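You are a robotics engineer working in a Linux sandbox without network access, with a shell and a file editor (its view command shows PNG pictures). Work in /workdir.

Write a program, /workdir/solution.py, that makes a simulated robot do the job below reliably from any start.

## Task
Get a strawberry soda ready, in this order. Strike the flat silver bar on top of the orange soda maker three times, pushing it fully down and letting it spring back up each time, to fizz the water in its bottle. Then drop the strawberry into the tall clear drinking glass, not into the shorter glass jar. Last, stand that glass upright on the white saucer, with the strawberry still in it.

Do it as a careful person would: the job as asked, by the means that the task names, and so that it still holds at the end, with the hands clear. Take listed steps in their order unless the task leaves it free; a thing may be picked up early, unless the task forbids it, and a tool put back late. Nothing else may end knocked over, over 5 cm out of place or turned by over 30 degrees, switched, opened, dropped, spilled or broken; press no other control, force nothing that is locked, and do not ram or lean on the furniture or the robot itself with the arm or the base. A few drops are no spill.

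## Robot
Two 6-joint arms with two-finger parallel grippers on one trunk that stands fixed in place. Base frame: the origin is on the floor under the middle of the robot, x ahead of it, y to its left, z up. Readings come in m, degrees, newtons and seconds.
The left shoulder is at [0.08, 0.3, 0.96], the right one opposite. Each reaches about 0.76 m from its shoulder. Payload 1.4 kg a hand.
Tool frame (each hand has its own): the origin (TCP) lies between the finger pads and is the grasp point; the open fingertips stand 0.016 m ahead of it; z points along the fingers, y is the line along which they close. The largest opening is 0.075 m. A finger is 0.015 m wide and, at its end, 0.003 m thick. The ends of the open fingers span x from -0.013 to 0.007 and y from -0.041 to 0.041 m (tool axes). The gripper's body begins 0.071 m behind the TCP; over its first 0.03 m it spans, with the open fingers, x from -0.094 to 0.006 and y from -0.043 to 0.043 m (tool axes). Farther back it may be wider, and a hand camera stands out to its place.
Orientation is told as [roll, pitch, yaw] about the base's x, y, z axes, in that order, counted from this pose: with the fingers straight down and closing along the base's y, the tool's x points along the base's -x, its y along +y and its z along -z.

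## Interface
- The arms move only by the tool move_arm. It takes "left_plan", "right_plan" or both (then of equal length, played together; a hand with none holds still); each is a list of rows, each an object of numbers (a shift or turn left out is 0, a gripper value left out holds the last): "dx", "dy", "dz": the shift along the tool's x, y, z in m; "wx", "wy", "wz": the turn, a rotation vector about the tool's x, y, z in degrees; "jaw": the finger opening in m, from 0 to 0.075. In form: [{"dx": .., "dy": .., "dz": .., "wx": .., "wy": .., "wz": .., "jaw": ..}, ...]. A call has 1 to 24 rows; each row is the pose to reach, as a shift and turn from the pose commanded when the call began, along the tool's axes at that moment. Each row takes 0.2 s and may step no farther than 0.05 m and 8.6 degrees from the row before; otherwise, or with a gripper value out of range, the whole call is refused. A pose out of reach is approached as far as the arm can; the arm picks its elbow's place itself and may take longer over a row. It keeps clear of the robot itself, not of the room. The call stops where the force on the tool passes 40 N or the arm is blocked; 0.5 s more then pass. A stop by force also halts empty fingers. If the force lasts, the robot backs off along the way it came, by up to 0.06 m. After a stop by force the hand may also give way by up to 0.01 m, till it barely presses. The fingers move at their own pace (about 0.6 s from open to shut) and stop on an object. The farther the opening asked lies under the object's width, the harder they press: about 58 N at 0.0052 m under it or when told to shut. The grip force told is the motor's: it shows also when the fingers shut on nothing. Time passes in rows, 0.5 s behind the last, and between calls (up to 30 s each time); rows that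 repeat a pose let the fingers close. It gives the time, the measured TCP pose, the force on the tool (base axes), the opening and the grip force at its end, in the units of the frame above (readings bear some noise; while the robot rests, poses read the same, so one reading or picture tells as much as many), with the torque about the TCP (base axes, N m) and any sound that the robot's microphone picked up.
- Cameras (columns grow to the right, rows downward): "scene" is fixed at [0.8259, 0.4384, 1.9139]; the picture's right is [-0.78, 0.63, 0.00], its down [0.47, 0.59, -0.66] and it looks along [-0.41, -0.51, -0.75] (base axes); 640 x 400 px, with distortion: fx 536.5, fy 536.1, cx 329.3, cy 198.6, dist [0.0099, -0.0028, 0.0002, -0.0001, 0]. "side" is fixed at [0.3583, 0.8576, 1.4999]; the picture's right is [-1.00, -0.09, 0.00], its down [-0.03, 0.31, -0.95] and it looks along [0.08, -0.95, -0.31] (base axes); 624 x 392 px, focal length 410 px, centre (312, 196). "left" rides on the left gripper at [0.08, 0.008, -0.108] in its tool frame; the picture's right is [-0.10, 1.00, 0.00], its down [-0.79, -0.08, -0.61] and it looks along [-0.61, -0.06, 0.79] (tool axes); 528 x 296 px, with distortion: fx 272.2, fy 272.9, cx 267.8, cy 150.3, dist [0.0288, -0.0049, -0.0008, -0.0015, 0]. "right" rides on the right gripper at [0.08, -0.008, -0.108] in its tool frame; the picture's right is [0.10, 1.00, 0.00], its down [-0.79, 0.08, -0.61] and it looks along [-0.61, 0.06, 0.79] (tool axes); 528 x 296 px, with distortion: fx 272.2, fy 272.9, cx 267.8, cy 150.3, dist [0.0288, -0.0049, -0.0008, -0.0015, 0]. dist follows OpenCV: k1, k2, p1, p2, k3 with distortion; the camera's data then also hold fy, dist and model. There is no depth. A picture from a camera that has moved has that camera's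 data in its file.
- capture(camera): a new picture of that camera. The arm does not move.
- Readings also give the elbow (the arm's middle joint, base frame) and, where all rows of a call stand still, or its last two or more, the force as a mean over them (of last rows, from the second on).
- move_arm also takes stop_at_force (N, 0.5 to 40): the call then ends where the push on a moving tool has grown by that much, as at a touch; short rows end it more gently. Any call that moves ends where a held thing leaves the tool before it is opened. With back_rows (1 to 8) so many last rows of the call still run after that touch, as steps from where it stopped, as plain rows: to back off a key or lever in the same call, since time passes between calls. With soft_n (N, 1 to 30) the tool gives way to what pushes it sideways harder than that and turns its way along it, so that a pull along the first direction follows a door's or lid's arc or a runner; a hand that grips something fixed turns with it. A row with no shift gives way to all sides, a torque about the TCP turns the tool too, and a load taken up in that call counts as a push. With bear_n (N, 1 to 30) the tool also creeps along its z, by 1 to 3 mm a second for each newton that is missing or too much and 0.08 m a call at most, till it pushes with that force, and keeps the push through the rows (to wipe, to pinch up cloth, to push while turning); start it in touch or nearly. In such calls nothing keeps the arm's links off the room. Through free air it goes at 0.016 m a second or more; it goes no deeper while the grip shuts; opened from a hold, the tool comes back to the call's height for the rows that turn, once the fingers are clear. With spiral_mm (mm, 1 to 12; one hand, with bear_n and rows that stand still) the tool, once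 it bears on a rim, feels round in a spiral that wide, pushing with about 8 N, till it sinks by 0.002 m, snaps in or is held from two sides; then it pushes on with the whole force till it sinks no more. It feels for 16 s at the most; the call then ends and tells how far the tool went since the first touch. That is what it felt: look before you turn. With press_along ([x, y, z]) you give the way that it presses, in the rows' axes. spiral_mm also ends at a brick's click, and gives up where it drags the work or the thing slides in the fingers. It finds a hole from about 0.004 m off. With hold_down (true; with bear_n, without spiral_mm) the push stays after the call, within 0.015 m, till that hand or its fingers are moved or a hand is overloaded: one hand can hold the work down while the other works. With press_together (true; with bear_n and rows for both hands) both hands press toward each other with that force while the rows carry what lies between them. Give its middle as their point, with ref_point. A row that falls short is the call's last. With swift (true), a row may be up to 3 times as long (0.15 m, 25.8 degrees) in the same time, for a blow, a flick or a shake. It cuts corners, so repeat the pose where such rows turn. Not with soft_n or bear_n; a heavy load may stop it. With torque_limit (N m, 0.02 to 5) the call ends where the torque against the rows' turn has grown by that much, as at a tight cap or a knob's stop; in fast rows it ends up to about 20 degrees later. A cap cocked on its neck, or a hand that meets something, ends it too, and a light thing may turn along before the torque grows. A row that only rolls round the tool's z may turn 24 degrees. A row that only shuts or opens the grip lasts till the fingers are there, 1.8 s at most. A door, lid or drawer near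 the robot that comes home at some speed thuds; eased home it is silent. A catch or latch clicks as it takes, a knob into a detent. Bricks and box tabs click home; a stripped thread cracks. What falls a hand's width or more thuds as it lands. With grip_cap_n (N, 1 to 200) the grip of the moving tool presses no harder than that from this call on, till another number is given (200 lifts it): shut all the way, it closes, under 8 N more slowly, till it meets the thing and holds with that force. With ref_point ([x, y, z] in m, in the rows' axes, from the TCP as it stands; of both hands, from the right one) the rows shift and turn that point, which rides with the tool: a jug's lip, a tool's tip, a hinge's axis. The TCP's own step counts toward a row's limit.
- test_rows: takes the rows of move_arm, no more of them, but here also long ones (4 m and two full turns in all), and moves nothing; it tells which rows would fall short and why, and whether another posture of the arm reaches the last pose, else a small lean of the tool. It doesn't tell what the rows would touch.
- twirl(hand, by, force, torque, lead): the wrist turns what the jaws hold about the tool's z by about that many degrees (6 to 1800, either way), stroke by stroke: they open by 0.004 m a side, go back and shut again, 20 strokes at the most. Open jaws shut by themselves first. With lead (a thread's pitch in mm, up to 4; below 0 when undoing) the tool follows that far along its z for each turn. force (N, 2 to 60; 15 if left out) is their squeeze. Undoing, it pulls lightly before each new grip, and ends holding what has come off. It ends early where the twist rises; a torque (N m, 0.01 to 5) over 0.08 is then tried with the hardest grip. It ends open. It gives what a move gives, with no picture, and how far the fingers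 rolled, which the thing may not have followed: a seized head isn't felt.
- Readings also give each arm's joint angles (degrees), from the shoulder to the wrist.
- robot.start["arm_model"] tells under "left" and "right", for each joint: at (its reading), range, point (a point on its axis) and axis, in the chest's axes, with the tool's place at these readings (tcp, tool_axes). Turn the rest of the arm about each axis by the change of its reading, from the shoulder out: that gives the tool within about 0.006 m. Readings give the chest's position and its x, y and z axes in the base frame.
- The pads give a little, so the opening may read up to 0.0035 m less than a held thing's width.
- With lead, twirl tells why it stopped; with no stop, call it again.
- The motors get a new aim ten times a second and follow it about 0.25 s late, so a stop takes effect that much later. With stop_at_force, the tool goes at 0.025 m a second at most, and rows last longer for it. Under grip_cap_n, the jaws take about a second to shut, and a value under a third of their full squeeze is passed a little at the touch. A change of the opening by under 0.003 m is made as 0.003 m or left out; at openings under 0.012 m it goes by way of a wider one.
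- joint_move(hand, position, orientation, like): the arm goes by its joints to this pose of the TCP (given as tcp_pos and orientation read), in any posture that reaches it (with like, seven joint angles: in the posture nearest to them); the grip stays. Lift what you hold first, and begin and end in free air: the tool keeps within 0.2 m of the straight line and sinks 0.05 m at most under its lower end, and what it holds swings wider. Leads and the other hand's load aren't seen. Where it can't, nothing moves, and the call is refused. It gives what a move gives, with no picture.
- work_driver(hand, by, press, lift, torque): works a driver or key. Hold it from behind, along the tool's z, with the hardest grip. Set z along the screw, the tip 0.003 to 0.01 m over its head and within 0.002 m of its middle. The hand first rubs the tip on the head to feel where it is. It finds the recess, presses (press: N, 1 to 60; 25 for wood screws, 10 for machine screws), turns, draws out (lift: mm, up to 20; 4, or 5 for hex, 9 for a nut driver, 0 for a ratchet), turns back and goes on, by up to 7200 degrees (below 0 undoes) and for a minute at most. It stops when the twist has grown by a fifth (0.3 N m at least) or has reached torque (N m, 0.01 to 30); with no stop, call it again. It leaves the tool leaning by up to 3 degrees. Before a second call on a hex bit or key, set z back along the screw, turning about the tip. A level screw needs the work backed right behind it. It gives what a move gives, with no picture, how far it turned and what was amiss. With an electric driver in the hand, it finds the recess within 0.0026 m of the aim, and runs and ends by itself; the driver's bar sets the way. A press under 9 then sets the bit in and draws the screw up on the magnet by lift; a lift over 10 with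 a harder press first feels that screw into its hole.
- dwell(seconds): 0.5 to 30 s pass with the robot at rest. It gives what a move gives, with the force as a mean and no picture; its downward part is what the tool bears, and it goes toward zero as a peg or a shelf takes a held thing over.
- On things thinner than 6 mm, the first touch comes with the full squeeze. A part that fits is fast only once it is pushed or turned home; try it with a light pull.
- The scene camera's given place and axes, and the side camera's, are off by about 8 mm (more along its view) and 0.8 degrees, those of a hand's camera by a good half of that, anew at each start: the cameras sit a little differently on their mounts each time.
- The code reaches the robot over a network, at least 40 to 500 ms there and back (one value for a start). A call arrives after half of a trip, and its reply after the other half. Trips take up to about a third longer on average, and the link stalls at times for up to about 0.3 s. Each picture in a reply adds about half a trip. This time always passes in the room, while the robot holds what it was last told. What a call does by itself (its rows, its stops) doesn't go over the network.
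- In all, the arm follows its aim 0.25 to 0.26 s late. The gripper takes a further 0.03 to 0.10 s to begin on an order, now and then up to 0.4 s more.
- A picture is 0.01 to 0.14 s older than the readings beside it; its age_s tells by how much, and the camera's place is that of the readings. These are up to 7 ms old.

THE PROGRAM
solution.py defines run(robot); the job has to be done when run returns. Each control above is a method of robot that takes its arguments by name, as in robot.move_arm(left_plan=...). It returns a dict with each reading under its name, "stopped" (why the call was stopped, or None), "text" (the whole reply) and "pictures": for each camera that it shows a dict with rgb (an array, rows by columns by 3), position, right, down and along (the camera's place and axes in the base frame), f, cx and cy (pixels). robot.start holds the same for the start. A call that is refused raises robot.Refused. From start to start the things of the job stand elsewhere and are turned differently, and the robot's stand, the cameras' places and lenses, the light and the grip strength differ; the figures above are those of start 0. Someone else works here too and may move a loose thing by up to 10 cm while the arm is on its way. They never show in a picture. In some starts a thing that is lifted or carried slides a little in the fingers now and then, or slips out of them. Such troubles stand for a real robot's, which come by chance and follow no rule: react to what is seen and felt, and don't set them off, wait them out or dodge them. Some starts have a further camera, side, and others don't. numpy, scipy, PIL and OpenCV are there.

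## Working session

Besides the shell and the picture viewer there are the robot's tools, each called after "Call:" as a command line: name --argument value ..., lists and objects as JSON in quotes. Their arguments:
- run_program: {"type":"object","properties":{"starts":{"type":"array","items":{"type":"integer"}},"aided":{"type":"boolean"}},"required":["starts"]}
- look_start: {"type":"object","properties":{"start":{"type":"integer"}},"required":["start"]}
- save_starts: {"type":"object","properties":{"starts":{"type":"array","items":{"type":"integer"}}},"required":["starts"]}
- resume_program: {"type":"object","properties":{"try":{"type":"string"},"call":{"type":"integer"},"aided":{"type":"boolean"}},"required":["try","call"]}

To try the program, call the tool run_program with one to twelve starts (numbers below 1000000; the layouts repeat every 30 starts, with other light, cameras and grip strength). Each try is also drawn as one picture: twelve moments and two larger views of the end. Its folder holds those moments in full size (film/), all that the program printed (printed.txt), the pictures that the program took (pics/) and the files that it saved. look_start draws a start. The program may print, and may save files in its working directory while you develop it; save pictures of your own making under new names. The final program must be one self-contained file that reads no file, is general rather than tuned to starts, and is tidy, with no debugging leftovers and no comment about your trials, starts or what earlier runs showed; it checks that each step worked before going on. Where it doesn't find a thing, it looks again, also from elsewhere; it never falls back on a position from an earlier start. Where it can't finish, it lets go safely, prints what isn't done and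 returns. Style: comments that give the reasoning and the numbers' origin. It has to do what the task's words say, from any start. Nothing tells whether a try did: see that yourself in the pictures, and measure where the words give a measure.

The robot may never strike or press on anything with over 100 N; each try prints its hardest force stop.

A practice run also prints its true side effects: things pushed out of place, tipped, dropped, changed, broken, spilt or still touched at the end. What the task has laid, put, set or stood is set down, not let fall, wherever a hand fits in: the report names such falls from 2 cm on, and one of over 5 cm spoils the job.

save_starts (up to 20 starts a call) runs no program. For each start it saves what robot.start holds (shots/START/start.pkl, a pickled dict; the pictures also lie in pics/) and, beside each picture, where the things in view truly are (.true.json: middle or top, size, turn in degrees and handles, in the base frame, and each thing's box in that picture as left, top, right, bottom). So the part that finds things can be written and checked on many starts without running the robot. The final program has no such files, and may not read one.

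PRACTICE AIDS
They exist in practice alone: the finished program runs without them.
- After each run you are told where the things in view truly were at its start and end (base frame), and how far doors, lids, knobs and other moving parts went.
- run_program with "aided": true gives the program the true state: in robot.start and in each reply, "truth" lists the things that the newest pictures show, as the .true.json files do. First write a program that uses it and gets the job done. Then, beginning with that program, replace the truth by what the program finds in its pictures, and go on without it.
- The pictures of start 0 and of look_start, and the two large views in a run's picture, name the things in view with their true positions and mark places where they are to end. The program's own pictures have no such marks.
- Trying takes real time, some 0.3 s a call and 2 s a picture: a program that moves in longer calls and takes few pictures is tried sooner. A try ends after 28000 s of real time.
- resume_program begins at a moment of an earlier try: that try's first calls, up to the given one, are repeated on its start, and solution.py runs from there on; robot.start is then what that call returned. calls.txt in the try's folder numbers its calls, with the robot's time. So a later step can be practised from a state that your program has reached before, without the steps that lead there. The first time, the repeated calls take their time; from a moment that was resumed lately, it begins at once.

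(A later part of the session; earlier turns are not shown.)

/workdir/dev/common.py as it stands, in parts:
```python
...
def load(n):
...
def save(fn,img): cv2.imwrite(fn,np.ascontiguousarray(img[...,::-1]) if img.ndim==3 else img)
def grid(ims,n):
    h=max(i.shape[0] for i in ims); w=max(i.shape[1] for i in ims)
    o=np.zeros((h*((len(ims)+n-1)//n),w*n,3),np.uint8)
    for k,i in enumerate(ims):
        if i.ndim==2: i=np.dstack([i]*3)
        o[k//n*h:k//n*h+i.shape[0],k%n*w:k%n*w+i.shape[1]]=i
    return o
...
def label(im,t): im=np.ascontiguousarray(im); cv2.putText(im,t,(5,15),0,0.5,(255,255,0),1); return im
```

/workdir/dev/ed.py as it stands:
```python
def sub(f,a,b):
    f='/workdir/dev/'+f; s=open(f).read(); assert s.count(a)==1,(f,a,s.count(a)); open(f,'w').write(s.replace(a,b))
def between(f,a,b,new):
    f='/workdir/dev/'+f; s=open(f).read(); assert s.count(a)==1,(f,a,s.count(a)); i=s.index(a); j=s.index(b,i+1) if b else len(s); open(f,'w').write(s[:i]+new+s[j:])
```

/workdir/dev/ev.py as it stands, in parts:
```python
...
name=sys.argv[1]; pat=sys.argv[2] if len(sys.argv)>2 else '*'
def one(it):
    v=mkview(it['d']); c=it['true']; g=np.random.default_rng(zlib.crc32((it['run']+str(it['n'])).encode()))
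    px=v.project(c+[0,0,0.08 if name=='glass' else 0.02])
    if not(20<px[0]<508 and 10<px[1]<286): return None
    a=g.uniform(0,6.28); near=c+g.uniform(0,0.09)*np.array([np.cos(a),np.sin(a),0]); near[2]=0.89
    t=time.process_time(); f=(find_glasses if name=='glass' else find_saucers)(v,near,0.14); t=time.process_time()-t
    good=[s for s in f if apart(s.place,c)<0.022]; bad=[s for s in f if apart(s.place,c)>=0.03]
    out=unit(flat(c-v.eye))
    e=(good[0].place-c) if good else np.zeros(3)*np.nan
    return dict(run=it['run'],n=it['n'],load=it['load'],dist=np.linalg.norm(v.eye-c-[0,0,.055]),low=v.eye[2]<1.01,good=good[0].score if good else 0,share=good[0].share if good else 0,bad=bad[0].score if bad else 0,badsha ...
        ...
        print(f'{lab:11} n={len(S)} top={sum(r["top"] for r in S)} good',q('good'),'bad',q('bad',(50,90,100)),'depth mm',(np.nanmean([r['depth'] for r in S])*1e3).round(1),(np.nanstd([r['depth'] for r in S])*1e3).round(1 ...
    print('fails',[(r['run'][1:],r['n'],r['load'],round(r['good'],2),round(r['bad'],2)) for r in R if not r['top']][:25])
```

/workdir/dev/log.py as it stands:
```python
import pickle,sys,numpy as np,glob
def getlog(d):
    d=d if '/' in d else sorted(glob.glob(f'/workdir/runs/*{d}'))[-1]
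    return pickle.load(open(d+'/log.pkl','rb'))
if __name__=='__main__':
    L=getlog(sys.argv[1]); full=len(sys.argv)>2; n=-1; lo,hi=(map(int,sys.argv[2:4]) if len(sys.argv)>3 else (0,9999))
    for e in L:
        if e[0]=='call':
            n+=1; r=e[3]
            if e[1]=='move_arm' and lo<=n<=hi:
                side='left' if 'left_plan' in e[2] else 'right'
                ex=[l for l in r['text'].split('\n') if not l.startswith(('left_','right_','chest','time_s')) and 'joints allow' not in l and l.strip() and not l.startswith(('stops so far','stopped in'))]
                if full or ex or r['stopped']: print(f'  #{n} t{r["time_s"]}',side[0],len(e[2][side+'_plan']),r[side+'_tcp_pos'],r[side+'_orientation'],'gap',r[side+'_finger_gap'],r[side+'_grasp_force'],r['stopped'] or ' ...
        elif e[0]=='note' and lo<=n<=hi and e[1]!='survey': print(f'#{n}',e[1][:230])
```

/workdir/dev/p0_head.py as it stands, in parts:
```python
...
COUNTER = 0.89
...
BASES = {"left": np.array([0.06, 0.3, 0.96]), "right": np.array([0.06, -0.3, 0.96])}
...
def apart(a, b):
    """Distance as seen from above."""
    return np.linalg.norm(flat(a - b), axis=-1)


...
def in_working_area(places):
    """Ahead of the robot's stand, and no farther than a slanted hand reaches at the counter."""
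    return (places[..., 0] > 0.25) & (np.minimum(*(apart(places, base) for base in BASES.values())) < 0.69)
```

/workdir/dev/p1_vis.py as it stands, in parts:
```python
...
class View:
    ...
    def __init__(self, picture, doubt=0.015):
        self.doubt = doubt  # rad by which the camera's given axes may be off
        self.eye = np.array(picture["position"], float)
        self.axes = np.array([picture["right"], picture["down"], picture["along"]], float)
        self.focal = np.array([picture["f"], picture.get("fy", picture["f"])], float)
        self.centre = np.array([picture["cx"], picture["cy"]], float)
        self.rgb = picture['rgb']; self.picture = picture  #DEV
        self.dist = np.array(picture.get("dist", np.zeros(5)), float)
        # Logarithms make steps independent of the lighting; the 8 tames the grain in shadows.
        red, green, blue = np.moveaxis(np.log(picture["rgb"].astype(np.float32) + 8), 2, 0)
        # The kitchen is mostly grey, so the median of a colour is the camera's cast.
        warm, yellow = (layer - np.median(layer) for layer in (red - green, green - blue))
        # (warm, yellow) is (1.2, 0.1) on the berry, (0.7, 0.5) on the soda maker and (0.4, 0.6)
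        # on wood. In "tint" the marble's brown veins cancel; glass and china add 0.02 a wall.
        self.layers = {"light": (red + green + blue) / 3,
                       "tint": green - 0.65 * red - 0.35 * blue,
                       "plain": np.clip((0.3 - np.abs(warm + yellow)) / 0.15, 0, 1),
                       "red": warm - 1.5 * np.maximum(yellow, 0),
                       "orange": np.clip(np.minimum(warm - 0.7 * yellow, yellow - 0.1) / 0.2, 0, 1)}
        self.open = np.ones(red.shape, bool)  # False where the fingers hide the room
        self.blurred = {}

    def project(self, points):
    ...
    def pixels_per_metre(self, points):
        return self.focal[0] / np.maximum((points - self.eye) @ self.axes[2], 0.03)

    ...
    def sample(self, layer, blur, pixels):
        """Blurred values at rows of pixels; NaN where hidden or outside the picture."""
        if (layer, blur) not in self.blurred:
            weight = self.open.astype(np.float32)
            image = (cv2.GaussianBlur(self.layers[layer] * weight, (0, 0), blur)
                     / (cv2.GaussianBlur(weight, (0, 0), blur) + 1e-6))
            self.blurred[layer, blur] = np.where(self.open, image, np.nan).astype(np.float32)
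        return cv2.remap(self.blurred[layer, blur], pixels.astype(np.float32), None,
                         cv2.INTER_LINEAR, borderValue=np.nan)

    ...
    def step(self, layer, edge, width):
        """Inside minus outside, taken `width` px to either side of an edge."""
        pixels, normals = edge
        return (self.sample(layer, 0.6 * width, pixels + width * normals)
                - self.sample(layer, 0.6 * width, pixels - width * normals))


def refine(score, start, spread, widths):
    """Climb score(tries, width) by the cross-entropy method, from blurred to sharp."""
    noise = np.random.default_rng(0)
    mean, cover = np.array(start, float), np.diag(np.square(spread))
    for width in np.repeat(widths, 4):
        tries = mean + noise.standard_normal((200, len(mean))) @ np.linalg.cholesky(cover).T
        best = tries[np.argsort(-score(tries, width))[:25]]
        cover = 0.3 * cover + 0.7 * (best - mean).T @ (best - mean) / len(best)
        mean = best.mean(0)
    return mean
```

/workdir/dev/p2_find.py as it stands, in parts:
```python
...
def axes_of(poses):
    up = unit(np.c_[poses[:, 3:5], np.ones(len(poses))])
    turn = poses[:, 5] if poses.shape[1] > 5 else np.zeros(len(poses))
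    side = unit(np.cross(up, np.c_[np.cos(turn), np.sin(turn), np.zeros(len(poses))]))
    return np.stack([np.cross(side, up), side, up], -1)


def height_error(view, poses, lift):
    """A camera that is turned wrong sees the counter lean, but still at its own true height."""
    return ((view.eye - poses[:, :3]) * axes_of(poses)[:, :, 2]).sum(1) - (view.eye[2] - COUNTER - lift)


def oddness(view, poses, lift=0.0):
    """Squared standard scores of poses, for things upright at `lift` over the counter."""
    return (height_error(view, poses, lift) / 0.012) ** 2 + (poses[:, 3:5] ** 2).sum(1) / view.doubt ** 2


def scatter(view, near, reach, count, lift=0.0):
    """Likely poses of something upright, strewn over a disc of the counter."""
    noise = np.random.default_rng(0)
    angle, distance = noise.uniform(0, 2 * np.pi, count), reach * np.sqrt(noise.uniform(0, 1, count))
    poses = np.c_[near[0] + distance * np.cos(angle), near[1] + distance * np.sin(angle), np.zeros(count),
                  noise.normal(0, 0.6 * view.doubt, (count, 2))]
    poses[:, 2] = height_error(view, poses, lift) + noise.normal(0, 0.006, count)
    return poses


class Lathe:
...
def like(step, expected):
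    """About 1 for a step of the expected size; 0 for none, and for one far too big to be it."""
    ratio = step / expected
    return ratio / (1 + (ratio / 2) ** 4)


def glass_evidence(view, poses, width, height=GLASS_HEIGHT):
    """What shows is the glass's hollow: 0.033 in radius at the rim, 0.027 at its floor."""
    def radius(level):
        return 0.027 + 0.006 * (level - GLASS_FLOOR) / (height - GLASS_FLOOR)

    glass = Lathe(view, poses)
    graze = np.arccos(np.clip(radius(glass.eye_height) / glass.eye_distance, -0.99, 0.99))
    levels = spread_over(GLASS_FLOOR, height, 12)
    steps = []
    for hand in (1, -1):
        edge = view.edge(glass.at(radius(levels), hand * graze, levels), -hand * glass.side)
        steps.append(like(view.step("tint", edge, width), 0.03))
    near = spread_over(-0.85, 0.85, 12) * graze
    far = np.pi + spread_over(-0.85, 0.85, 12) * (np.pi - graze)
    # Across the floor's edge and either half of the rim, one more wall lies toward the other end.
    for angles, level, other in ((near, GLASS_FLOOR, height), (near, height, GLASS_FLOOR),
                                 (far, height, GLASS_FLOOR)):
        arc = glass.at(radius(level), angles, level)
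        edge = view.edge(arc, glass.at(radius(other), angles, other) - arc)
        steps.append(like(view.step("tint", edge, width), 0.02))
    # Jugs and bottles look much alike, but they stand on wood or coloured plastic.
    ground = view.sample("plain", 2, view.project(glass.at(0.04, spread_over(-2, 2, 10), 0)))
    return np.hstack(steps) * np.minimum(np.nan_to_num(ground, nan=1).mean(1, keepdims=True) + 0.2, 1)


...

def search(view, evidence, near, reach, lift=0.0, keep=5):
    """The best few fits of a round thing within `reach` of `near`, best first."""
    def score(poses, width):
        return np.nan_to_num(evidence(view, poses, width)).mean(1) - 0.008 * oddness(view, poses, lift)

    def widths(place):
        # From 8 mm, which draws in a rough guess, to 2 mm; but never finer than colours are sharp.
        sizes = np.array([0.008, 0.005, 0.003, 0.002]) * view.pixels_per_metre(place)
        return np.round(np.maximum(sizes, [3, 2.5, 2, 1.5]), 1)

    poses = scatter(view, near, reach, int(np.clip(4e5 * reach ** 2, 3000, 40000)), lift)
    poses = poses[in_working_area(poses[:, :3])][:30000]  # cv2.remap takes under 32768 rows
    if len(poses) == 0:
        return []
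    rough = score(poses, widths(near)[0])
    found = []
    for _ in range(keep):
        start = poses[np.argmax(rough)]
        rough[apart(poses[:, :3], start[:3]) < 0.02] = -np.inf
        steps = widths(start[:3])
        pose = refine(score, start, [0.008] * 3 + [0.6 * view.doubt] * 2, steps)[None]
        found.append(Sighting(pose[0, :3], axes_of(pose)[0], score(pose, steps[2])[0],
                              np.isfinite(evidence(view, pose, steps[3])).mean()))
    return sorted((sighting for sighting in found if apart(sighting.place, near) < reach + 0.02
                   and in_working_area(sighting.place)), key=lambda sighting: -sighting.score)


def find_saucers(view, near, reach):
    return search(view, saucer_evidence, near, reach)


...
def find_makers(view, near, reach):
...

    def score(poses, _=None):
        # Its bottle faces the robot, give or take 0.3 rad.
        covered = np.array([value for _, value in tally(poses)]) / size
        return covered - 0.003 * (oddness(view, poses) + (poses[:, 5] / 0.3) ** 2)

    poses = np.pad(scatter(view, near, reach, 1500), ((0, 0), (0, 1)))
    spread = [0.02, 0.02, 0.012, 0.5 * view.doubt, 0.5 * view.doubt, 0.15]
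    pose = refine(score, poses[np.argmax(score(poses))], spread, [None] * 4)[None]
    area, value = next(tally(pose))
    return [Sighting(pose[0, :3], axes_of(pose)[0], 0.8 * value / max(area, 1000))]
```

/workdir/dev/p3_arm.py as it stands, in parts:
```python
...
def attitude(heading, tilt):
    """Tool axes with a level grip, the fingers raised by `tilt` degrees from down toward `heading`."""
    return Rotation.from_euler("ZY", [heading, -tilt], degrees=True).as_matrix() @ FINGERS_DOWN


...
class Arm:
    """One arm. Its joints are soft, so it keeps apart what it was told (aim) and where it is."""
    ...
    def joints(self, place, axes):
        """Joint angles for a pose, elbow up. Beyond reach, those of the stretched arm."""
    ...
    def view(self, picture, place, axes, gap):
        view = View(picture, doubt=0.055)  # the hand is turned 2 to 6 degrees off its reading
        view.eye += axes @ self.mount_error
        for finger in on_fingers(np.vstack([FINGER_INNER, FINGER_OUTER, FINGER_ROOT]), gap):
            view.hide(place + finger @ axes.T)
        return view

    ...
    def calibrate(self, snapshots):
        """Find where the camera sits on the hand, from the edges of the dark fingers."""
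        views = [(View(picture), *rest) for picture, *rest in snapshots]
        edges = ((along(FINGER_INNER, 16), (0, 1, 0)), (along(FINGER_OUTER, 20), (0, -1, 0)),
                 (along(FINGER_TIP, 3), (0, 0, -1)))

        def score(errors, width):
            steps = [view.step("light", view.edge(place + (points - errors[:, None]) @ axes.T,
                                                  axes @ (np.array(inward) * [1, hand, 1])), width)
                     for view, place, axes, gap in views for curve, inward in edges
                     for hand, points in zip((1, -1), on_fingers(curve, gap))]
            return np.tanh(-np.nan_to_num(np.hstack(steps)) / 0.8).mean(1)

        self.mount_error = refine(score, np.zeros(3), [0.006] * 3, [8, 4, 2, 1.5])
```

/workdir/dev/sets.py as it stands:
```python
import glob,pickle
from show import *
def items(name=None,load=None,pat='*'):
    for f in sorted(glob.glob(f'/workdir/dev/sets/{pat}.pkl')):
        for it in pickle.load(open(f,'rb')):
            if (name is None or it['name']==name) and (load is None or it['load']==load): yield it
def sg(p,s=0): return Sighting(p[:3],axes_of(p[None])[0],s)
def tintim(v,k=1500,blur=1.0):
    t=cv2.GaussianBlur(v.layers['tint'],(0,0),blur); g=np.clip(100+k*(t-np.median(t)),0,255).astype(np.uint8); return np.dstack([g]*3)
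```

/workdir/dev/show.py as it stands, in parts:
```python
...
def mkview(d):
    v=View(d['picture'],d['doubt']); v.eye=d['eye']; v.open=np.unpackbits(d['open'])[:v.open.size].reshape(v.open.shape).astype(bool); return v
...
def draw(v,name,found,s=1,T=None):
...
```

```bash
cd /workdir/dev && export OMP_NUM_THREADS=1 OPENBLAS_NUM_THREADS=1 && python3 - <<'E'
from ed import *
between('p1_vis.py','        # (warm, yellow) is','        self.open = np.ones','''        # (warm, yellow) is (1.2, 0.1) on the berry, (0.7, 0.5) on the soda maker and (0.4, 0.6)
        # on wood. In "tint" the marble's brown veins cancel, while glass and china add 0.02 a wall;
        # it is left out on and beside strong colours, which would drown that.
        loud = cv2.dilate((cv2.blur(warm, (3, 3)) > 0.3).astype(np.uint8), np.ones((5, 5), np.uint8)) > 0
        self.layers = {"light": (red + green + blue) / 3,
                       "tint": np.where(loud, np.nan, green - 0.65 * red - 0.35 * blue),
                       "plain": np.clip((0.3 - np.abs(warm + yellow)) / 0.15, 0, 1),
                       "red": warm - 1.5 * np.maximum(yellow, 0),
                       "orange": np.clip(np.minimum(warm - 0.7 * yellow, yellow - 0.1) / 0.2, 0, 1)}
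''')
between('p1_vis.py','            weight = self.open.astype','        return cv2.remap','''            known = self.open & np.isfinite(self.layers[layer])
            image = (cv2.GaussianBlur(np.where(known, self.layers[layer], 0), (0, 0), blur)
                     / (cv2.GaussianBlur(known.astype(np.float32), (0, 0), blur) + 1e-6))
            self.blurred[layer, blur] = np.where(known, image, np.nan).astype(np.float32)
''')
between('p1_vis.py','\n\ndef refine',None,'''
    def groove(self, layer, edge, width):
        """By how much a line is darker than the darker of its two sides, `width` px off."""
        pixels, normals = edge
        inside, line, outside = (self.sample(layer, 0.3 * width, pixels + side * width * normals) for side in (1, 0, -1))
        return np.minimum(inside, outside) - line


def refine(score, starts, spread, widths, count=200):
    """Climb score(tries, width) from each start by the cross-entropy method, from blurred to sharp."""
    noise = np.random.default_rng(0)
    means = np.array(starts, float)[:, None]
    covers = np.diag(np.square(spread))[None]
    for width in np.repeat(widths, 4):
        tries = means + noise.standard_normal((count, len(spread))) @ np.linalg.cholesky(covers).swapaxes(1, 2)
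        scores = score(tries.reshape(-1, len(spread)), width).reshape(-1, count, 1)
        steps = np.take_along_axis(tries, np.argsort(-scores, 1)[:, :count // 8], 1) - means
        covers = 0.3 * covers + 0.7 * steps.swapaxes(1, 2) @ steps / steps.shape[1]
        means = means + steps.mean(1, keepdims=True)
    return means[:, 0]
''')
sub('p2_find.py','''        steps.append(like(view.step("tint", edge, width), 0.03))
''','''        steps.append(like(view.step("tint", edge, width), 0.03))
        steps.append(np.tanh(view.groove("light", edge, GW * width) / GS))
''')
between('p2_find.py','    rough = score(poses, widths(near)[0])','    return sorted((sighting for','''    steps = widths(near)
    spread = np.array([0.008] * 3 + [0.6 * view.doubt] * 2)
    poses = refine(score, best_apart(poses, score(poses, steps[0]), N1), spread, steps[:2], 64)
    poses = refine(score, best_apart(poses, score(poses, steps[1]), keep), spread / 2, steps[1:], 128)
    shares = np.isfinite(evidence(view, poses, steps[3])).mean(1)
    found = map(Sighting, poses[:, :3], axes_of(poses), score(poses, steps[2]), shares)
''')
sub('p2_find.py','def search(','''GW, GS, N1 = 2, 0.1, 24


def best_apart(poses, scores, count):
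    """The best poses of those that lie 0.015 or more from a better one."""
    chosen = []
    while len(chosen) < count and np.isfinite(scores).any():
        chosen.append(poses[np.argmax(scores)])
        scores = np.where(np.linalg.norm(poses[:, :3] - chosen[-1][:3], axis=1) < 0.015, -np.inf, scores)
    return chosen


def search(''')
sub('p2_find.py','refine(score, poses[np.argmax(score(poses))], spread, [None] * 4)[None]','refine(score, [poses[np.argmax(score(poses))]], spread, [None] * 4)')
sub('p3_arm.py','refine(score, np.zeros(3), [0.006] * 3, [8, 4, 2, 1.5])','refine(score, [np.zeros(3)], [0.006] * 3, [8, 4, 2, 1.5])[0]')
sub('ev.py',"round(r['good'],2),round(r['bad'],2))","round(float(r['good']),2),round(float(r['bad']),2))")
E
time python3 ev.py glass
```

```text
high empty  n=109 top=101 good [0.   0.38 0.62] bad [0.2  0.28 0.39] depth mm 1.4 8.8 t [0.5]
low empty   n=47 top=44 good [0.28 0.43 0.64] bad [0.3  0.4  0.53] depth mm 3.4 4.5 t [0.5]
berry far   n=17 top=17 good [0.4  0.42 0.56] bad [0.18 0.21 0.22] depth mm 5.2 5.7 t [0.48]
berry near  n=40 top=38 good [0.15 0.24 0.42] bad [0.2  0.24 0.29] depth mm 3.9 5.5 t [0.49]
fails [('08_start4', 61, '', 0.16, 0.22), ('08_start4', 94, '', 0.41, 0.39), ('10_start4', 36, '', 0.0, 0.27), ('10_start4', 152, '', 0.0, 0.23), ('10_start4', 154, '', 0.0, 0.17), ('10_start4', 176, '', 0.0, 0.24), ('10_start4', 178, '', 0.0, 0.28), ('10_start7', 85, 'berry', 0.19, 0.25), ('11_start11', 209, '', 0.28, 0.32), ('11_start12', 84, 'berry', 0.15, 0.21), ('11_start12', 235, '', 0.46, 0.41), ('11_start12', 242, '', 0.5, 0.33), ('11_start19', 36, '', 0.0, 0.27)]
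real	0m54.160s
user	1m43.849s
sys	0m2.907s
```

```bash
cd /workdir/dev && export OMP_NUM_THREADS=1 OPENBLAS_NUM_THREADS=1 && cat > evs.py <<'E'
import sys
from sets import *
name=sys.argv[1]
R={(r['run'],r['n']):r for r in pickle.load(open('ev.pkl','rb')) if not r['top'] or (len(sys.argv)>2 and eval(sys.argv[2]))}
ims=[]
for it in items(name):
    r=R.get((it['run'],it['n']))
    if r:
        v=mkview(it['d']); f=r['found']
        im=draw(v,name,f); c=v.project(it['true']); cv2.circle(im,tuple(np.round(c).astype(int).tolist()),3,(255,0,255),-1)
        ims.append(label(im,f"{it['run'][1:]} {it['n']} {f[0]['score']:.2f} {((f[0]['place']-it['true'])*1e3).round()}" if f else it['run']))
save('o.png',grid(ims[:12],3)); print(len(ims))
E
python3 evs.py glass
```

```text
13
```

View /workdir/dev/o.png

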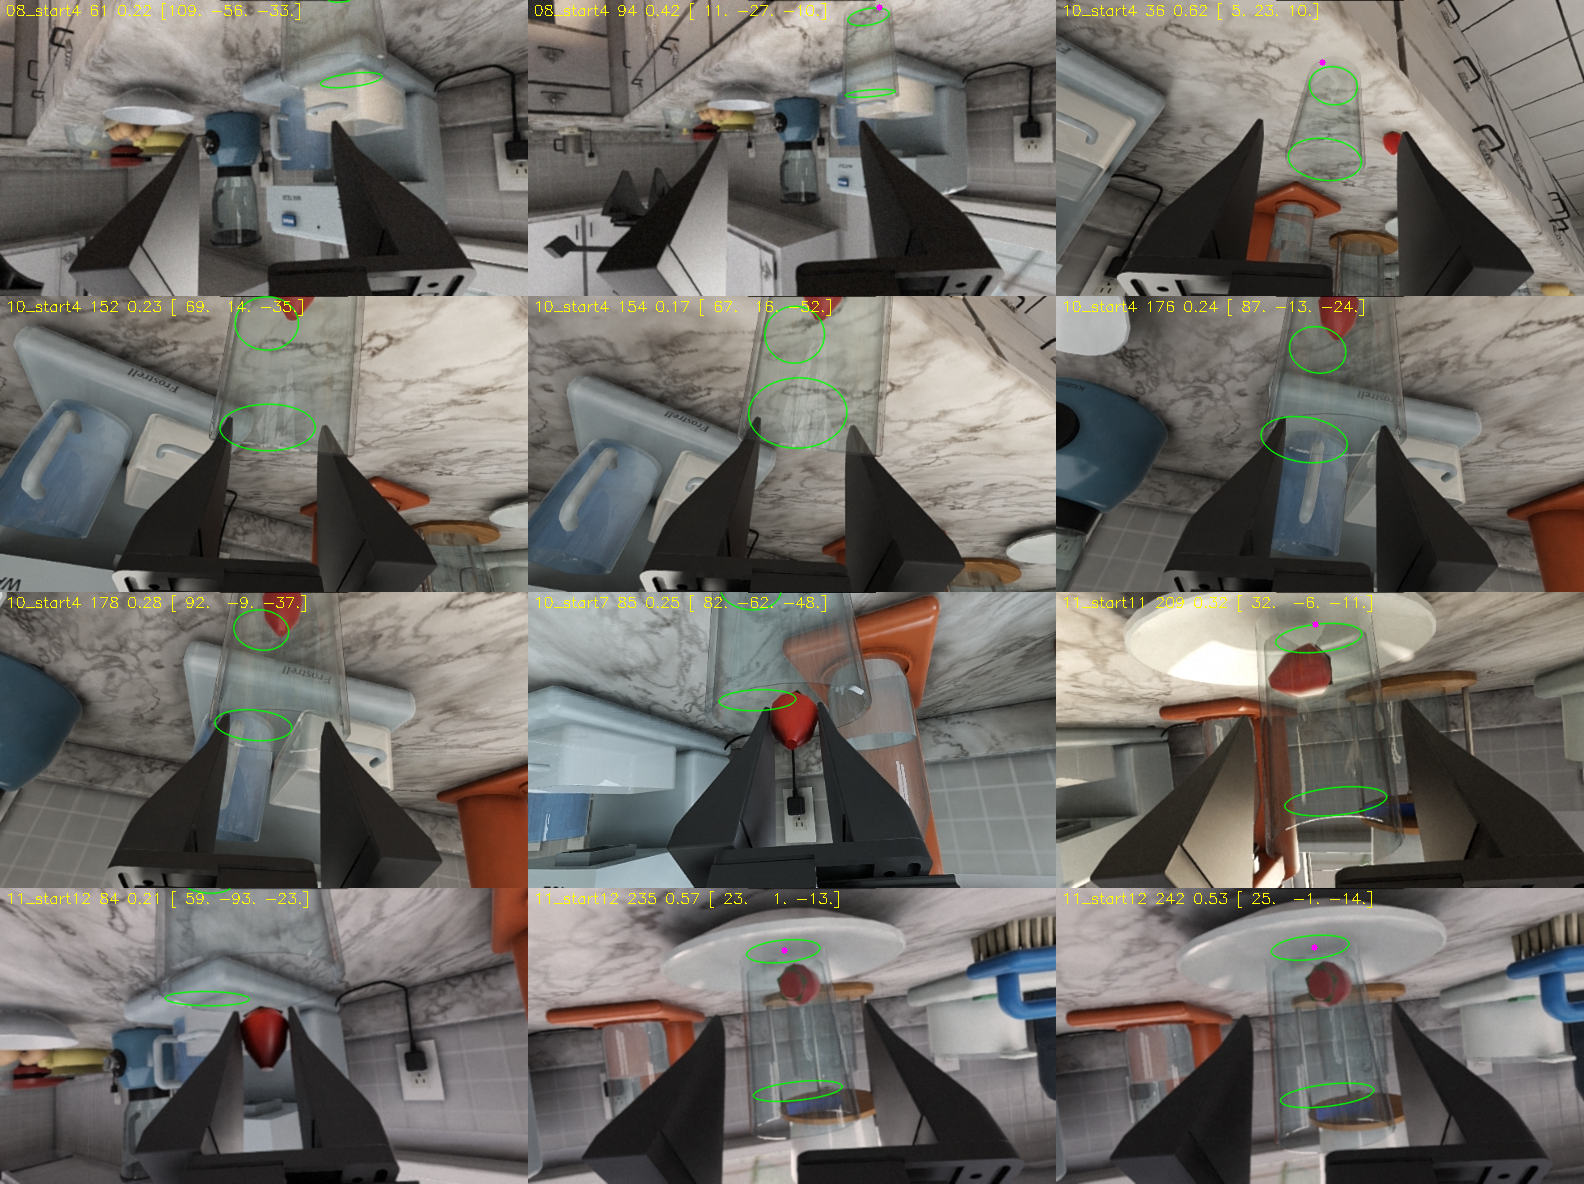

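```bash
cd /workdir/dev && export OMP_NUM_THREADS=1 OPENBLAS_NUM_THREADS=1 && cat > t15.py <<'E'
from sets import *
its=list(items('saucer','glass')); print(len(its))
ims=[]; cnt={}
for it in its:
    cnt[it['run']]=cnt.get(it['run'],0)+1
    g=np.array(it['T']['water glass']['centre'])
    print(it['run'],it['n'],'tcp',it['tcp'].round(3),'ori',it['ori'],'glass true',g,'to saucer',apart(it['tcp'],it['true']).round(3))
    if cnt[it['run']]>2 or it['run'][:3]!='011': continue
    v=mkview(it['d']); ims.append(label(v.rgb[:200].copy(),f"{it['run']} {it['n']} {apart(it['tcp'],it['true']):.3f} foot {g[2]-.945:.3f}"))
save('o.png',grid(ims[:12],3))
E
python3 t15.py | tail -22
```

```text
010_start5 151 tcp [0.463 0.14  0.975] ori [0.4, -54.3, 47.9] glass true [0.46  0.148 0.978] to saucer 0.001
010_start7 116 tcp [0.42  0.38  0.995] ori [0.0, -56.2, 13.2] glass true [0.42  0.379 0.984] to saucer 0.059
010_start7 119 tcp [0.487 0.4   0.993] ori [0.2, -55.7, 13.1] glass true [0.487 0.398 0.983] to saucer 0.011
011_start10 104 tcp [0.434 0.344 1.   ] ori [0.0, -56.0, 7.2] glass true [0.428 0.342 0.983] to saucer 0.058
011_start10 107 tcp [0.509 0.349 0.998] ori [0.1, -55.5, 7.2] glass true [0.503 0.349 0.982] to saucer 0.018
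011_start11 136 tcp [0.366 0.225 1.006] ori [0.1, -57.5, -12.9] glass true [0.362 0.224 0.997] to saucer 0.058
011_start11 177 tcp [0.398 0.162 1.   ] ori [-0.2, -57.3, 54.5] glass true [0.395 0.166 0.989] to saucer 0.063
011_start11 179 tcp [0.428 0.23  0.989] ori [0.1, -55.4, 55.5] glass true [0.425 0.233 0.975] to saucer 0.011
011_start11 221 tcp [0.373 0.23  1.001] ori [0.8, -57.2, -13.2] glass true [0.362 0.232 1.006] to saucer 0.053
011_start11 223 tcp [0.387 0.228 0.978] ori [0.1, -53.9, -12.6] glass true [0.376 0.229 0.984] to saucer 0.04
011_start11 225 tcp [0.435 0.219 0.988] ori [0.2, -55.8, -12.2] glass true [0.424 0.219 0.994] to saucer 0.011
011_start12 205 tcp [0.426 0.358 1.001] ori [0.5, -57.7, 9.8] glass true [0.421 0.356 0.993] to saucer 0.056
011_start12 208 tcp [0.505 0.374 0.991] ori [0.1, -55.5, 10.0] glass true [0.499 0.372 0.983] to saucer 0.026
011_start12 248 tcp [0.432 0.366 1.006] ori [-0.4, -57.8, 10.4] glass true [0.453 0.369 0.955] to saucer 0.047
011_start12 250 tcp [0.444 0.353 1.006] ori [1.3, -57.3, 7.1] glass true [0.465 0.357 0.955] to saucer 0.041
011_start12 257 tcp [0.515 0.348 1.004] ori [-0.3, -56.9, 7.1] glass true [0.536 0.35  0.955] to saucer 0.016
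011_start14 107 tcp [0.348 0.11  0.984] ori [-0.1, -55.4, 55.4] glass true [0.342 0.114 0.982] to saucer 0.073
011_start14 109 tcp [0.383 0.176 0.98 ] ori [0.2, -54.7, 56.2] glass true [0.377 0.179 0.976] to saucer 0.01
011_start18 134 tcp [0.457 0.366 0.983] ori [3.6, -52.5, 7.3] glass true [0.45  0.365 0.992] to saucer 0.069
011_start18 137 tcp [0.538 0.389 0.974] ori [-0.1, -52.6, 10.8] glass true [0.531 0.387 0.983] to saucer 0.017
011_start9 133 tcp [0.445 0.317 1.008] ori [-0.1, -56.6, 3.4] glass true [0.444 0.316 0.992] to saucer 0.057
011_start9 136 tcp [0.521 0.325 1.002] ori [-0.2, -55.2, 3.2] glass true [0.519 0.325 0.986] to saucer 0.02
```

View /workdir/dev/o.png

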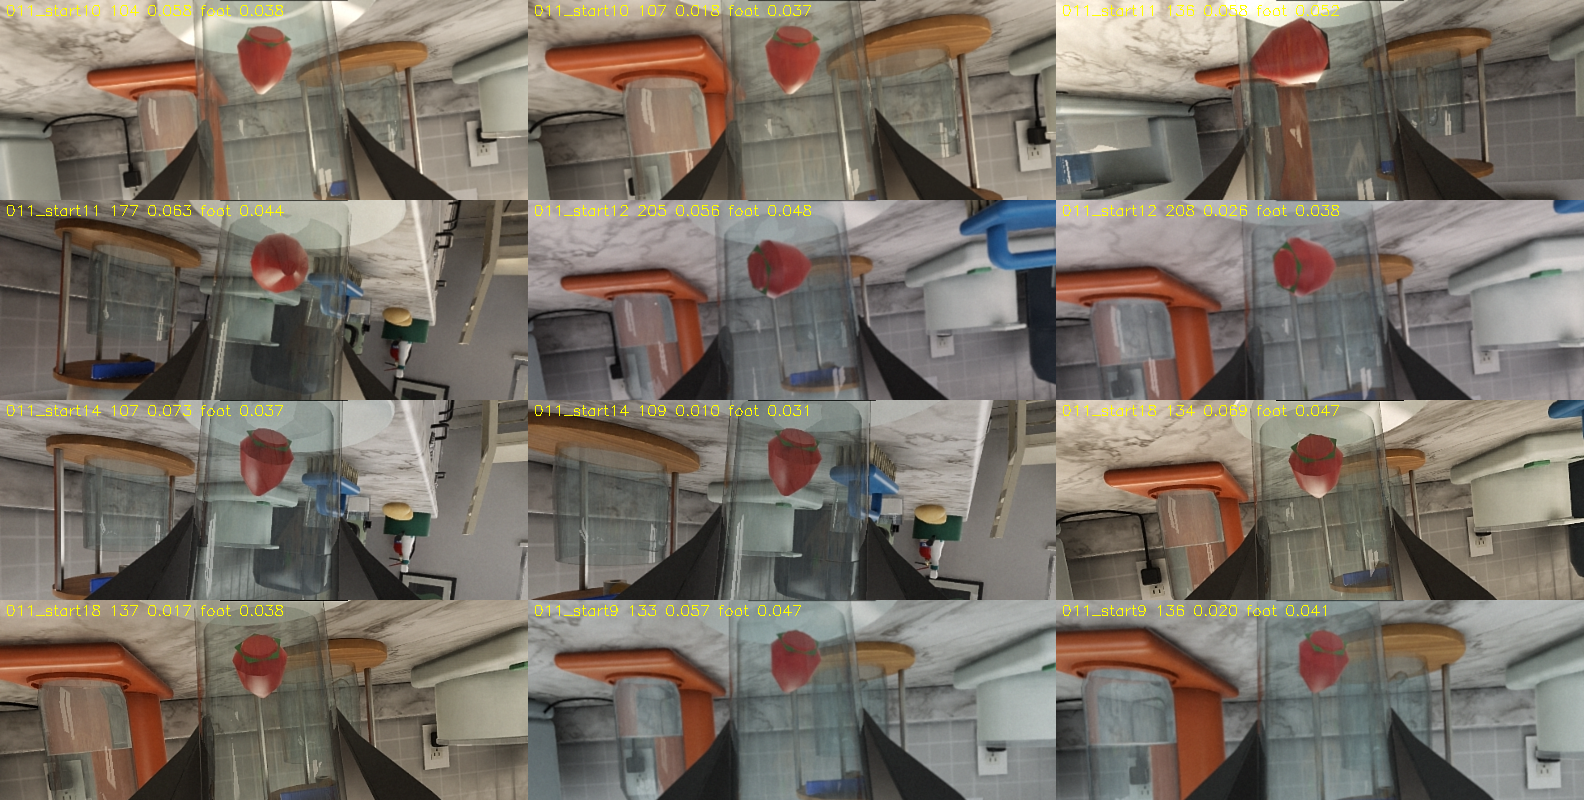

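```bash
cd /workdir/dev && export OMP_NUM_THREADS=1 OPENBLAS_NUM_THREADS=1 && python3 - <<'E'
from ed import *
between('p2_find.py','def search(','def find_saucers','''def search(view, evidence, near, reach, keep=5):
    """The best few fits of a round thing within `reach` of `near`, best first."""
    def fit(poses, width):
        return np.nan_to_num(evidence(view, poses, width)).mean(1) - 0.008 * oddness(view, poses)

    def score(poses, width):
        # Things mostly stay put, so a fit well over 0.015 from `near` has to be better by 0.12.
        return fit(poses, width) + 0.12 / (1 + (apart(poses[:, :3], near) / 0.015) ** 2)

    # From 8 mm, which draws in a rough guess, to 2 mm; but never finer than colours are sharp.
    widths = np.maximum(np.array([0.008, 0.005, 0.003, 0.002]) * view.pixels_per_metre(near), [3, 2.5, 2, 1.5])
    poses = np.vstack([scatter(view, near, 0.02, 2000), scatter(view, near, reach, int(min(4e5 * reach ** 2, 40000)))])
    poses = poses[in_working_area(poses[:, :3])][:30000]  # cv2.remap takes under 32768 rows
    if len(poses) == 0:
        return []
    spread = np.array([0.008] * 3 + [0.6 * view.doubt] * 2)
    poses = refine(score, best_apart(poses, score(poses, widths[0]), N1), spread, widths[:2], 64)
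    poses = refine(score, best_apart(poses, score(poses, widths[1]), keep), spread / 2, widths[1:], 128)
    poses = poses[np.argsort(-score(poses, widths[2]))]
    shares = np.isfinite(evidence(view, poses, widths[3])).mean(1)
    found = map(Sighting, poses[:, :3], axes_of(poses), fit(poses, widths[2]), shares)
    return [sighting for sighting in found if apart(sighting.place, near) < reach + 0.02 and in_working_area(sighting.place)]


''')
sub('p2_find.py','def height_error(view, poses, lift):','def height_error(view, poses):')
sub('p2_find.py','(view.eye[2] - COUNTER - lift)','(view.eye[2] - COUNTER)')
between('p2_find.py','def oddness(','def scatter','''def oddness(view, poses):
    """Squared standard scores of poses, for things that stand upright on the counter."""
    return (height_error(view, poses) / 0.012) ** 2 + (poses[:, 3:5] ** 2).sum(1) / view.doubt ** 2


''')
sub('p2_find.py','def scatter(view, near, reach, count, lift=0.0):','def scatter(view, near, reach, count):')
sub('p2_find.py','height_error(view, poses, lift) + noise','height_error(view, poses) + noise')
sub('ev.py',"near=c+g.uniform(0,0.09)*","near=c+g.uniform(*OFF)*")
sub('ev.py',"def one(it):","OFF=eval(os.environ.get('OFF','0,0.012'))\nfor kv in os.environ.get('SET','').split():\n    import mods; setattr(mods,kv.split('=')[0],eval(kv.split('=')[1]))\ndef one(it):\n    if it['run']=='010_start4' and it['n']>150 or it['run']=='011_start12' and it['n']>245: return None")
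E
python3 ev.py glass; OFF=0.05,0.1 python3 ev.py glass; python3 ev.py saucer;  OFF=0.05,0.1 python3 ev.py saucer
```

```text
high empty  n=103 top=101 good [0.   0.43 0.63] bad [0.16 0.25 0.34] depth mm 0.6 7.5 t [0.58]
low empty   n=47 top=47 good [0.28 0.44 0.64] bad [0.27 0.42 0.5 ] depth mm 2.6 2.6 t [0.6]
berry far   n=17 top=17 good [0.4  0.43 0.56] bad [0.13 0.22 0.22] depth mm 4.6 5.2 t [0.56]
berry near  n=40 top=39 good [0.12 0.25 0.42] bad [0.18 0.24 0.28] depth mm 3.0 4.7 t [0.58]
fails [('10_start4', 36, '', 0.0, 0.27), ('11_start12', 84, 'berry', 0.12, 0.25), ('11_start19', 36, '', 0.0, 0.28)]
high empty  n=103 top=99 good [0.   0.43 0.63] bad [0.18 0.28 0.33] depth mm 1.4 9.0 t [0.59]
low empty   n=47 top=42 good [0.29 0.42 0.63] bad [0.31 0.42 0.5 ] depth mm 3.8 4.9 t [0.58]
berry far   n=17 top=17 good [0.4  0.42 0.57] bad [0.17 0.23 0.24] depth mm 5.4 5.5 t [0.59]
berry near  n=40 top=38 good [0.17 0.23 0.42] bad [0.17 0.23 0.29] depth mm 4.1 5.6 t [0.59]
fails [('08_start4', 61, '', 0.15, 0.23), ('08_start4', 94, '', 0.4, 0.28), ('10_start4', 36, '', 0.0, 0.27), ('10_start4', 94, 'berry', 0.17, 0.17), ('10_start7', 85, 'berry', 0.2, 0.22), ('11_start11', 209, '', 0.29, 0.31), ('11_start12', 230, '', 0.52, 0.34), ('11_start12', 235, '', 0.47, 0.4), ('11_start12', 242, '', 0.48, 0.33), ('11_start14', 101, '', 0.4, 0.44), ('11_start19', 36, '', 0.0, 0.27)]
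high empty  n=43 top=43 good [0.57 0.62 0.78] bad [0.   0.28 0.37] depth mm -5.3 7.3 t [0.36]
glass       n=7 top=7 good [0.31 0.34 0.4 ] bad [0.39 0.47 0.54] depth mm 0.9 3.2 t [0.39]
fails []
high empty  n=43 top=43 good [0.57 0.63 0.8 ] bad [0.21 0.32 0.41] depth mm -5.9 7.6 t [0.38]
glass       n=7 top=6 good [0.   0.21 0.4 ] bad [0.34 0.43 0.44] depth mm 2.2 4.5 t [0.41]
fails [('10_start5', 151, 'glass', 0.0, 0.42)]
```

```bash
cd /workdir/dev && export OMP_NUM_THREADS=1 OPENBLAS_NUM_THREADS=1 && cat > t16.py <<'E'
from sets import *
class R: pass
out=[]
for k in range(40):
    s,t=load(k); m=np.array(t['soda maker']['centre']) if 'soda maker' in t else None
    lv=t['soda maker lever']
    if k==0: print(lv, t.get('soda maker'))
    bar=np.array([m[0]-0.09,m[1],1.252]); d=min(apart(bar,b) for b in BASES.values())
    out.append((k,round(float(d),3),m[:2].tolist(), 'side' in s['pictures']))
print([o for o in out if o[0] in(0,30,1,31,2,32,3,33)]); print(sorted((o[1],o[0]) for o in out)[::-1]); print([o[0] for o in out if not o[3]])
r=R(); r.start=s; a=Arm(r,'left')
for z in(1.26,1.29,1.31):
  for tilt in (90,100,110,115,120,125,130,140):
    row=[]
    for el in (40,30,20):
        ds=[d for d in np.arange(0.5,0.75,0.002) if np.degrees(a.joints(a.base*[1,1,0]+[d,0,z],attitude(0,tilt))[2])>el]
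        row.append(round(float(max(ds)),3))
    print(z,tilt,row,np.degrees(a.joints(a.base*[1,1,0]+[row[1],0,z],attitude(0,tilt))).round())
E
python3 t16.py; python3 log.py 011_start15 | cut -c1-150 | tail -4;  python3 log.py 011_start19 | cut -c1-150 | tail -4
```

```text
{'name': 'soda maker lever', 'centre': [0.716, -0.08, 1.245], 'handles': [[0.64, -0.08, 1.252]], 'moves': 'turns', 'axis': [0.0, -1.0, 0.0], 'pivot': [0.78, -0.08, 1.235], 'now': -0.0, 'shut_open': [0.0, 8.0], 'box': [113, 209, 223, 288]} None
#36 glass [[[0.5040, -0.0470, 0.8860], 0.5800, 1.0000], [[0.5040, -0.0470, 0.8860], 0.5700, 1.0000]] true [0.509, -0.048, 0.945]
#42 soda maker [[[0.7350, -0.0030, 0.8850], 0.7400, 1.0000]] true [0.716, 0.02, 1.245]
#48 soda maker [[[0.7330, 0.0290, 0.8700], 0.7300, 1.0000]] true [0.716, 0.02, 1.245]
#50 soda maker [[[0.7390, 0.0130, 0.8810], 0.7100, 1.0000]] true [0.716, 0.02, 1.245]
#34 strawberry [[[0.4620, -0.0560, 0.9040], 0.7600, 1.0000]] true [0.451, -0.078, 0.905]
#36 glass [[[0.4070, -0.1630, 0.9050], 0.5800, 1.0000], [[0.4070, -0.1630, 0.9040], 0.5400, 1.0000]] true [0.393, -0.178, 0.945]
#42 soda maker [[[0.7510, 0.0150, 0.8980], 0.7400, 1.0000]] true [0.716, 0.02, 1.245]
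#44 soda maker [[[0.7560, 0.0240, 0.9020], 0.6700, 1.0000]] true [0.716, 0.02, 1.245]Traceback (most recent call last):
  File "/workdir/dev/t16.py", line 8, in <module>
    bar=np.array([m[0]-0.09,m[1],1.252]); d=min(apart(bar,b) for b in BASES.values())
                  ~^^^
TypeError: 'NoneType' object is not subscriptable
```

```bash
cd /workdir/dev && export OMP_NUM_THREADS=1 OPENBLAS_NUM_THREADS=1 && sed -i "s/bar=np.array(\[m\[0\]-0.09,m\[1\],1.252\])/bar=m=np.array(lv['handles'][0])/" t16.py && python3 t16.py
```

```text
{'name': 'soda maker lever', 'centre': [0.716, -0.08, 1.245], 'handles': [[0.64, -0.08, 1.252]], 'moves': 'turns', 'axis': [0.0, -1.0, 0.0], 'pivot': [0.78, -0.08, 1.235], 'now': -0.0, 'shut_open': [0.0, 8.0], 'box': [113, 209, 223, 288]} None
[(0, 0.62, [0.64, -0.08], True), (1, 0.635, [0.69, 0.22], True), (2, 0.62, [0.64, -0.08], True), (3, 0.643, [0.69, 0.17], True), (30, 0.62, [0.64, -0.08], True), (31, 0.635, [0.69, 0.22], True), (32, 0.62, [0.64, -0.08], True), (33, 0.643, [0.69, 0.17], True)]
[(0.644, 26), (0.644, 23), (0.644, 22), (0.644, 19), (0.644, 15), (0.644, 11), (0.643, 38), (0.643, 37), (0.643, 34), (0.643, 33), (0.643, 25), (0.643, 21), (0.643, 12), (0.643, 8), (0.643, 7), (0.643, 4), (0.643, 3), (0.635, 36), (0.635, 31), (0.635, 29), (0.635, 18), (0.635, 6), (0.635, 1), (0.62, 35), (0.62, 32), (0.62, 30), (0.62, 28), (0.62, 27), (0.62, 16), (0.62, 5), (0.62, 2), (0.62, 0), (0.607, 39), (0.607, 9), (0.595, 20), (0.595, 14), (0.595, 13), (0.585, 24), (0.585, 17), (0.585, 10)]
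[]
1.26 90 [0.626, 0.638, 0.644] [ 0. 39. 31. 20.  0.  0.]
1.26 100 [0.666, 0.676, 0.682] [ 0. 45. 31.  3.  0.  0.]
1.26 110 [0.69, 0.7, 0.706] [  0.  51.  32. -12.   0.   0.]
1.26 115 [0.698, 0.708, 0.712] [  0.  54.  31. -20.   0.   0.]
1.26 120 [0.702, 0.712, 0.716] [  0.  57.  31. -27.   0.   0.]
1.26 125 [0.704, 0.712, 0.716] [  0.  58.  32. -35.   0.   0.]
1.26 130 [0.702, 0.71, 0.714] [  0.  61.  31. -42.   0.   0.]
1.26 140 [0.688, 0.698, 0.702] [  0.  65.  31. -56.   0.   0.]
1.29 90 [0.596, 0.608, 0.614] [ 0. 35. 31. 25.  0.  0.]
1.29 100 [0.642, 0.652, 0.658] [ 0. 41. 32.  8.  0.  0.]
1.29 110 [0.672, 0.682, 0.686] [ 0. 47. 30. -8.  0.  0.]
1.29 115 [0.68, 0.69, 0.696] [  0.  49.  32. -16.   0.   0.]
1.29 120 [0.686, 0.696, 0.702] [  0.  52.  31. -24.   0.   0.]
1.29 125 [0.69, 0.698, 0.704] [  0.  55.  32. -31.   0.   0.]
1.29 130 [0.688, 0.698, 0.702] [  0.  57.  31. -38.   0.   0.]
1.29 140 [0.678, 0.688, 0.692] [  0.  62.  31. -53.   0.   0.]
1.31 90 [0.572, 0.586, 0.592] [ 0. 32. 30. 28.  0.  0.]
1.31 100 [0.622, 0.634, 0.64] [ 0. 38. 32. 11.  0.  0.]
1.31 110 [0.656, 0.666, 0.672] [ 0. 44. 32. -6.  0.  0.]
1.31 115 [0.668, 0.678, 0.682] [  0.  47.  31. -13.   0.   0.]
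1.31 120 [0.674, 0.684, 0.69] [  0.  50.  32. -21.   0.   0.]
1.31 125 [0.678, 0.688, 0.692] [  0.  52.  31. -29.   0.   0.]
1.31 130 [0.678, 0.688, 0.694] [  0.  55.  32. -36.   0.   0.]
1.31 140 [0.67, 0.68, 0.684] [  0.  59.  31. -50.   0.   0.]
```

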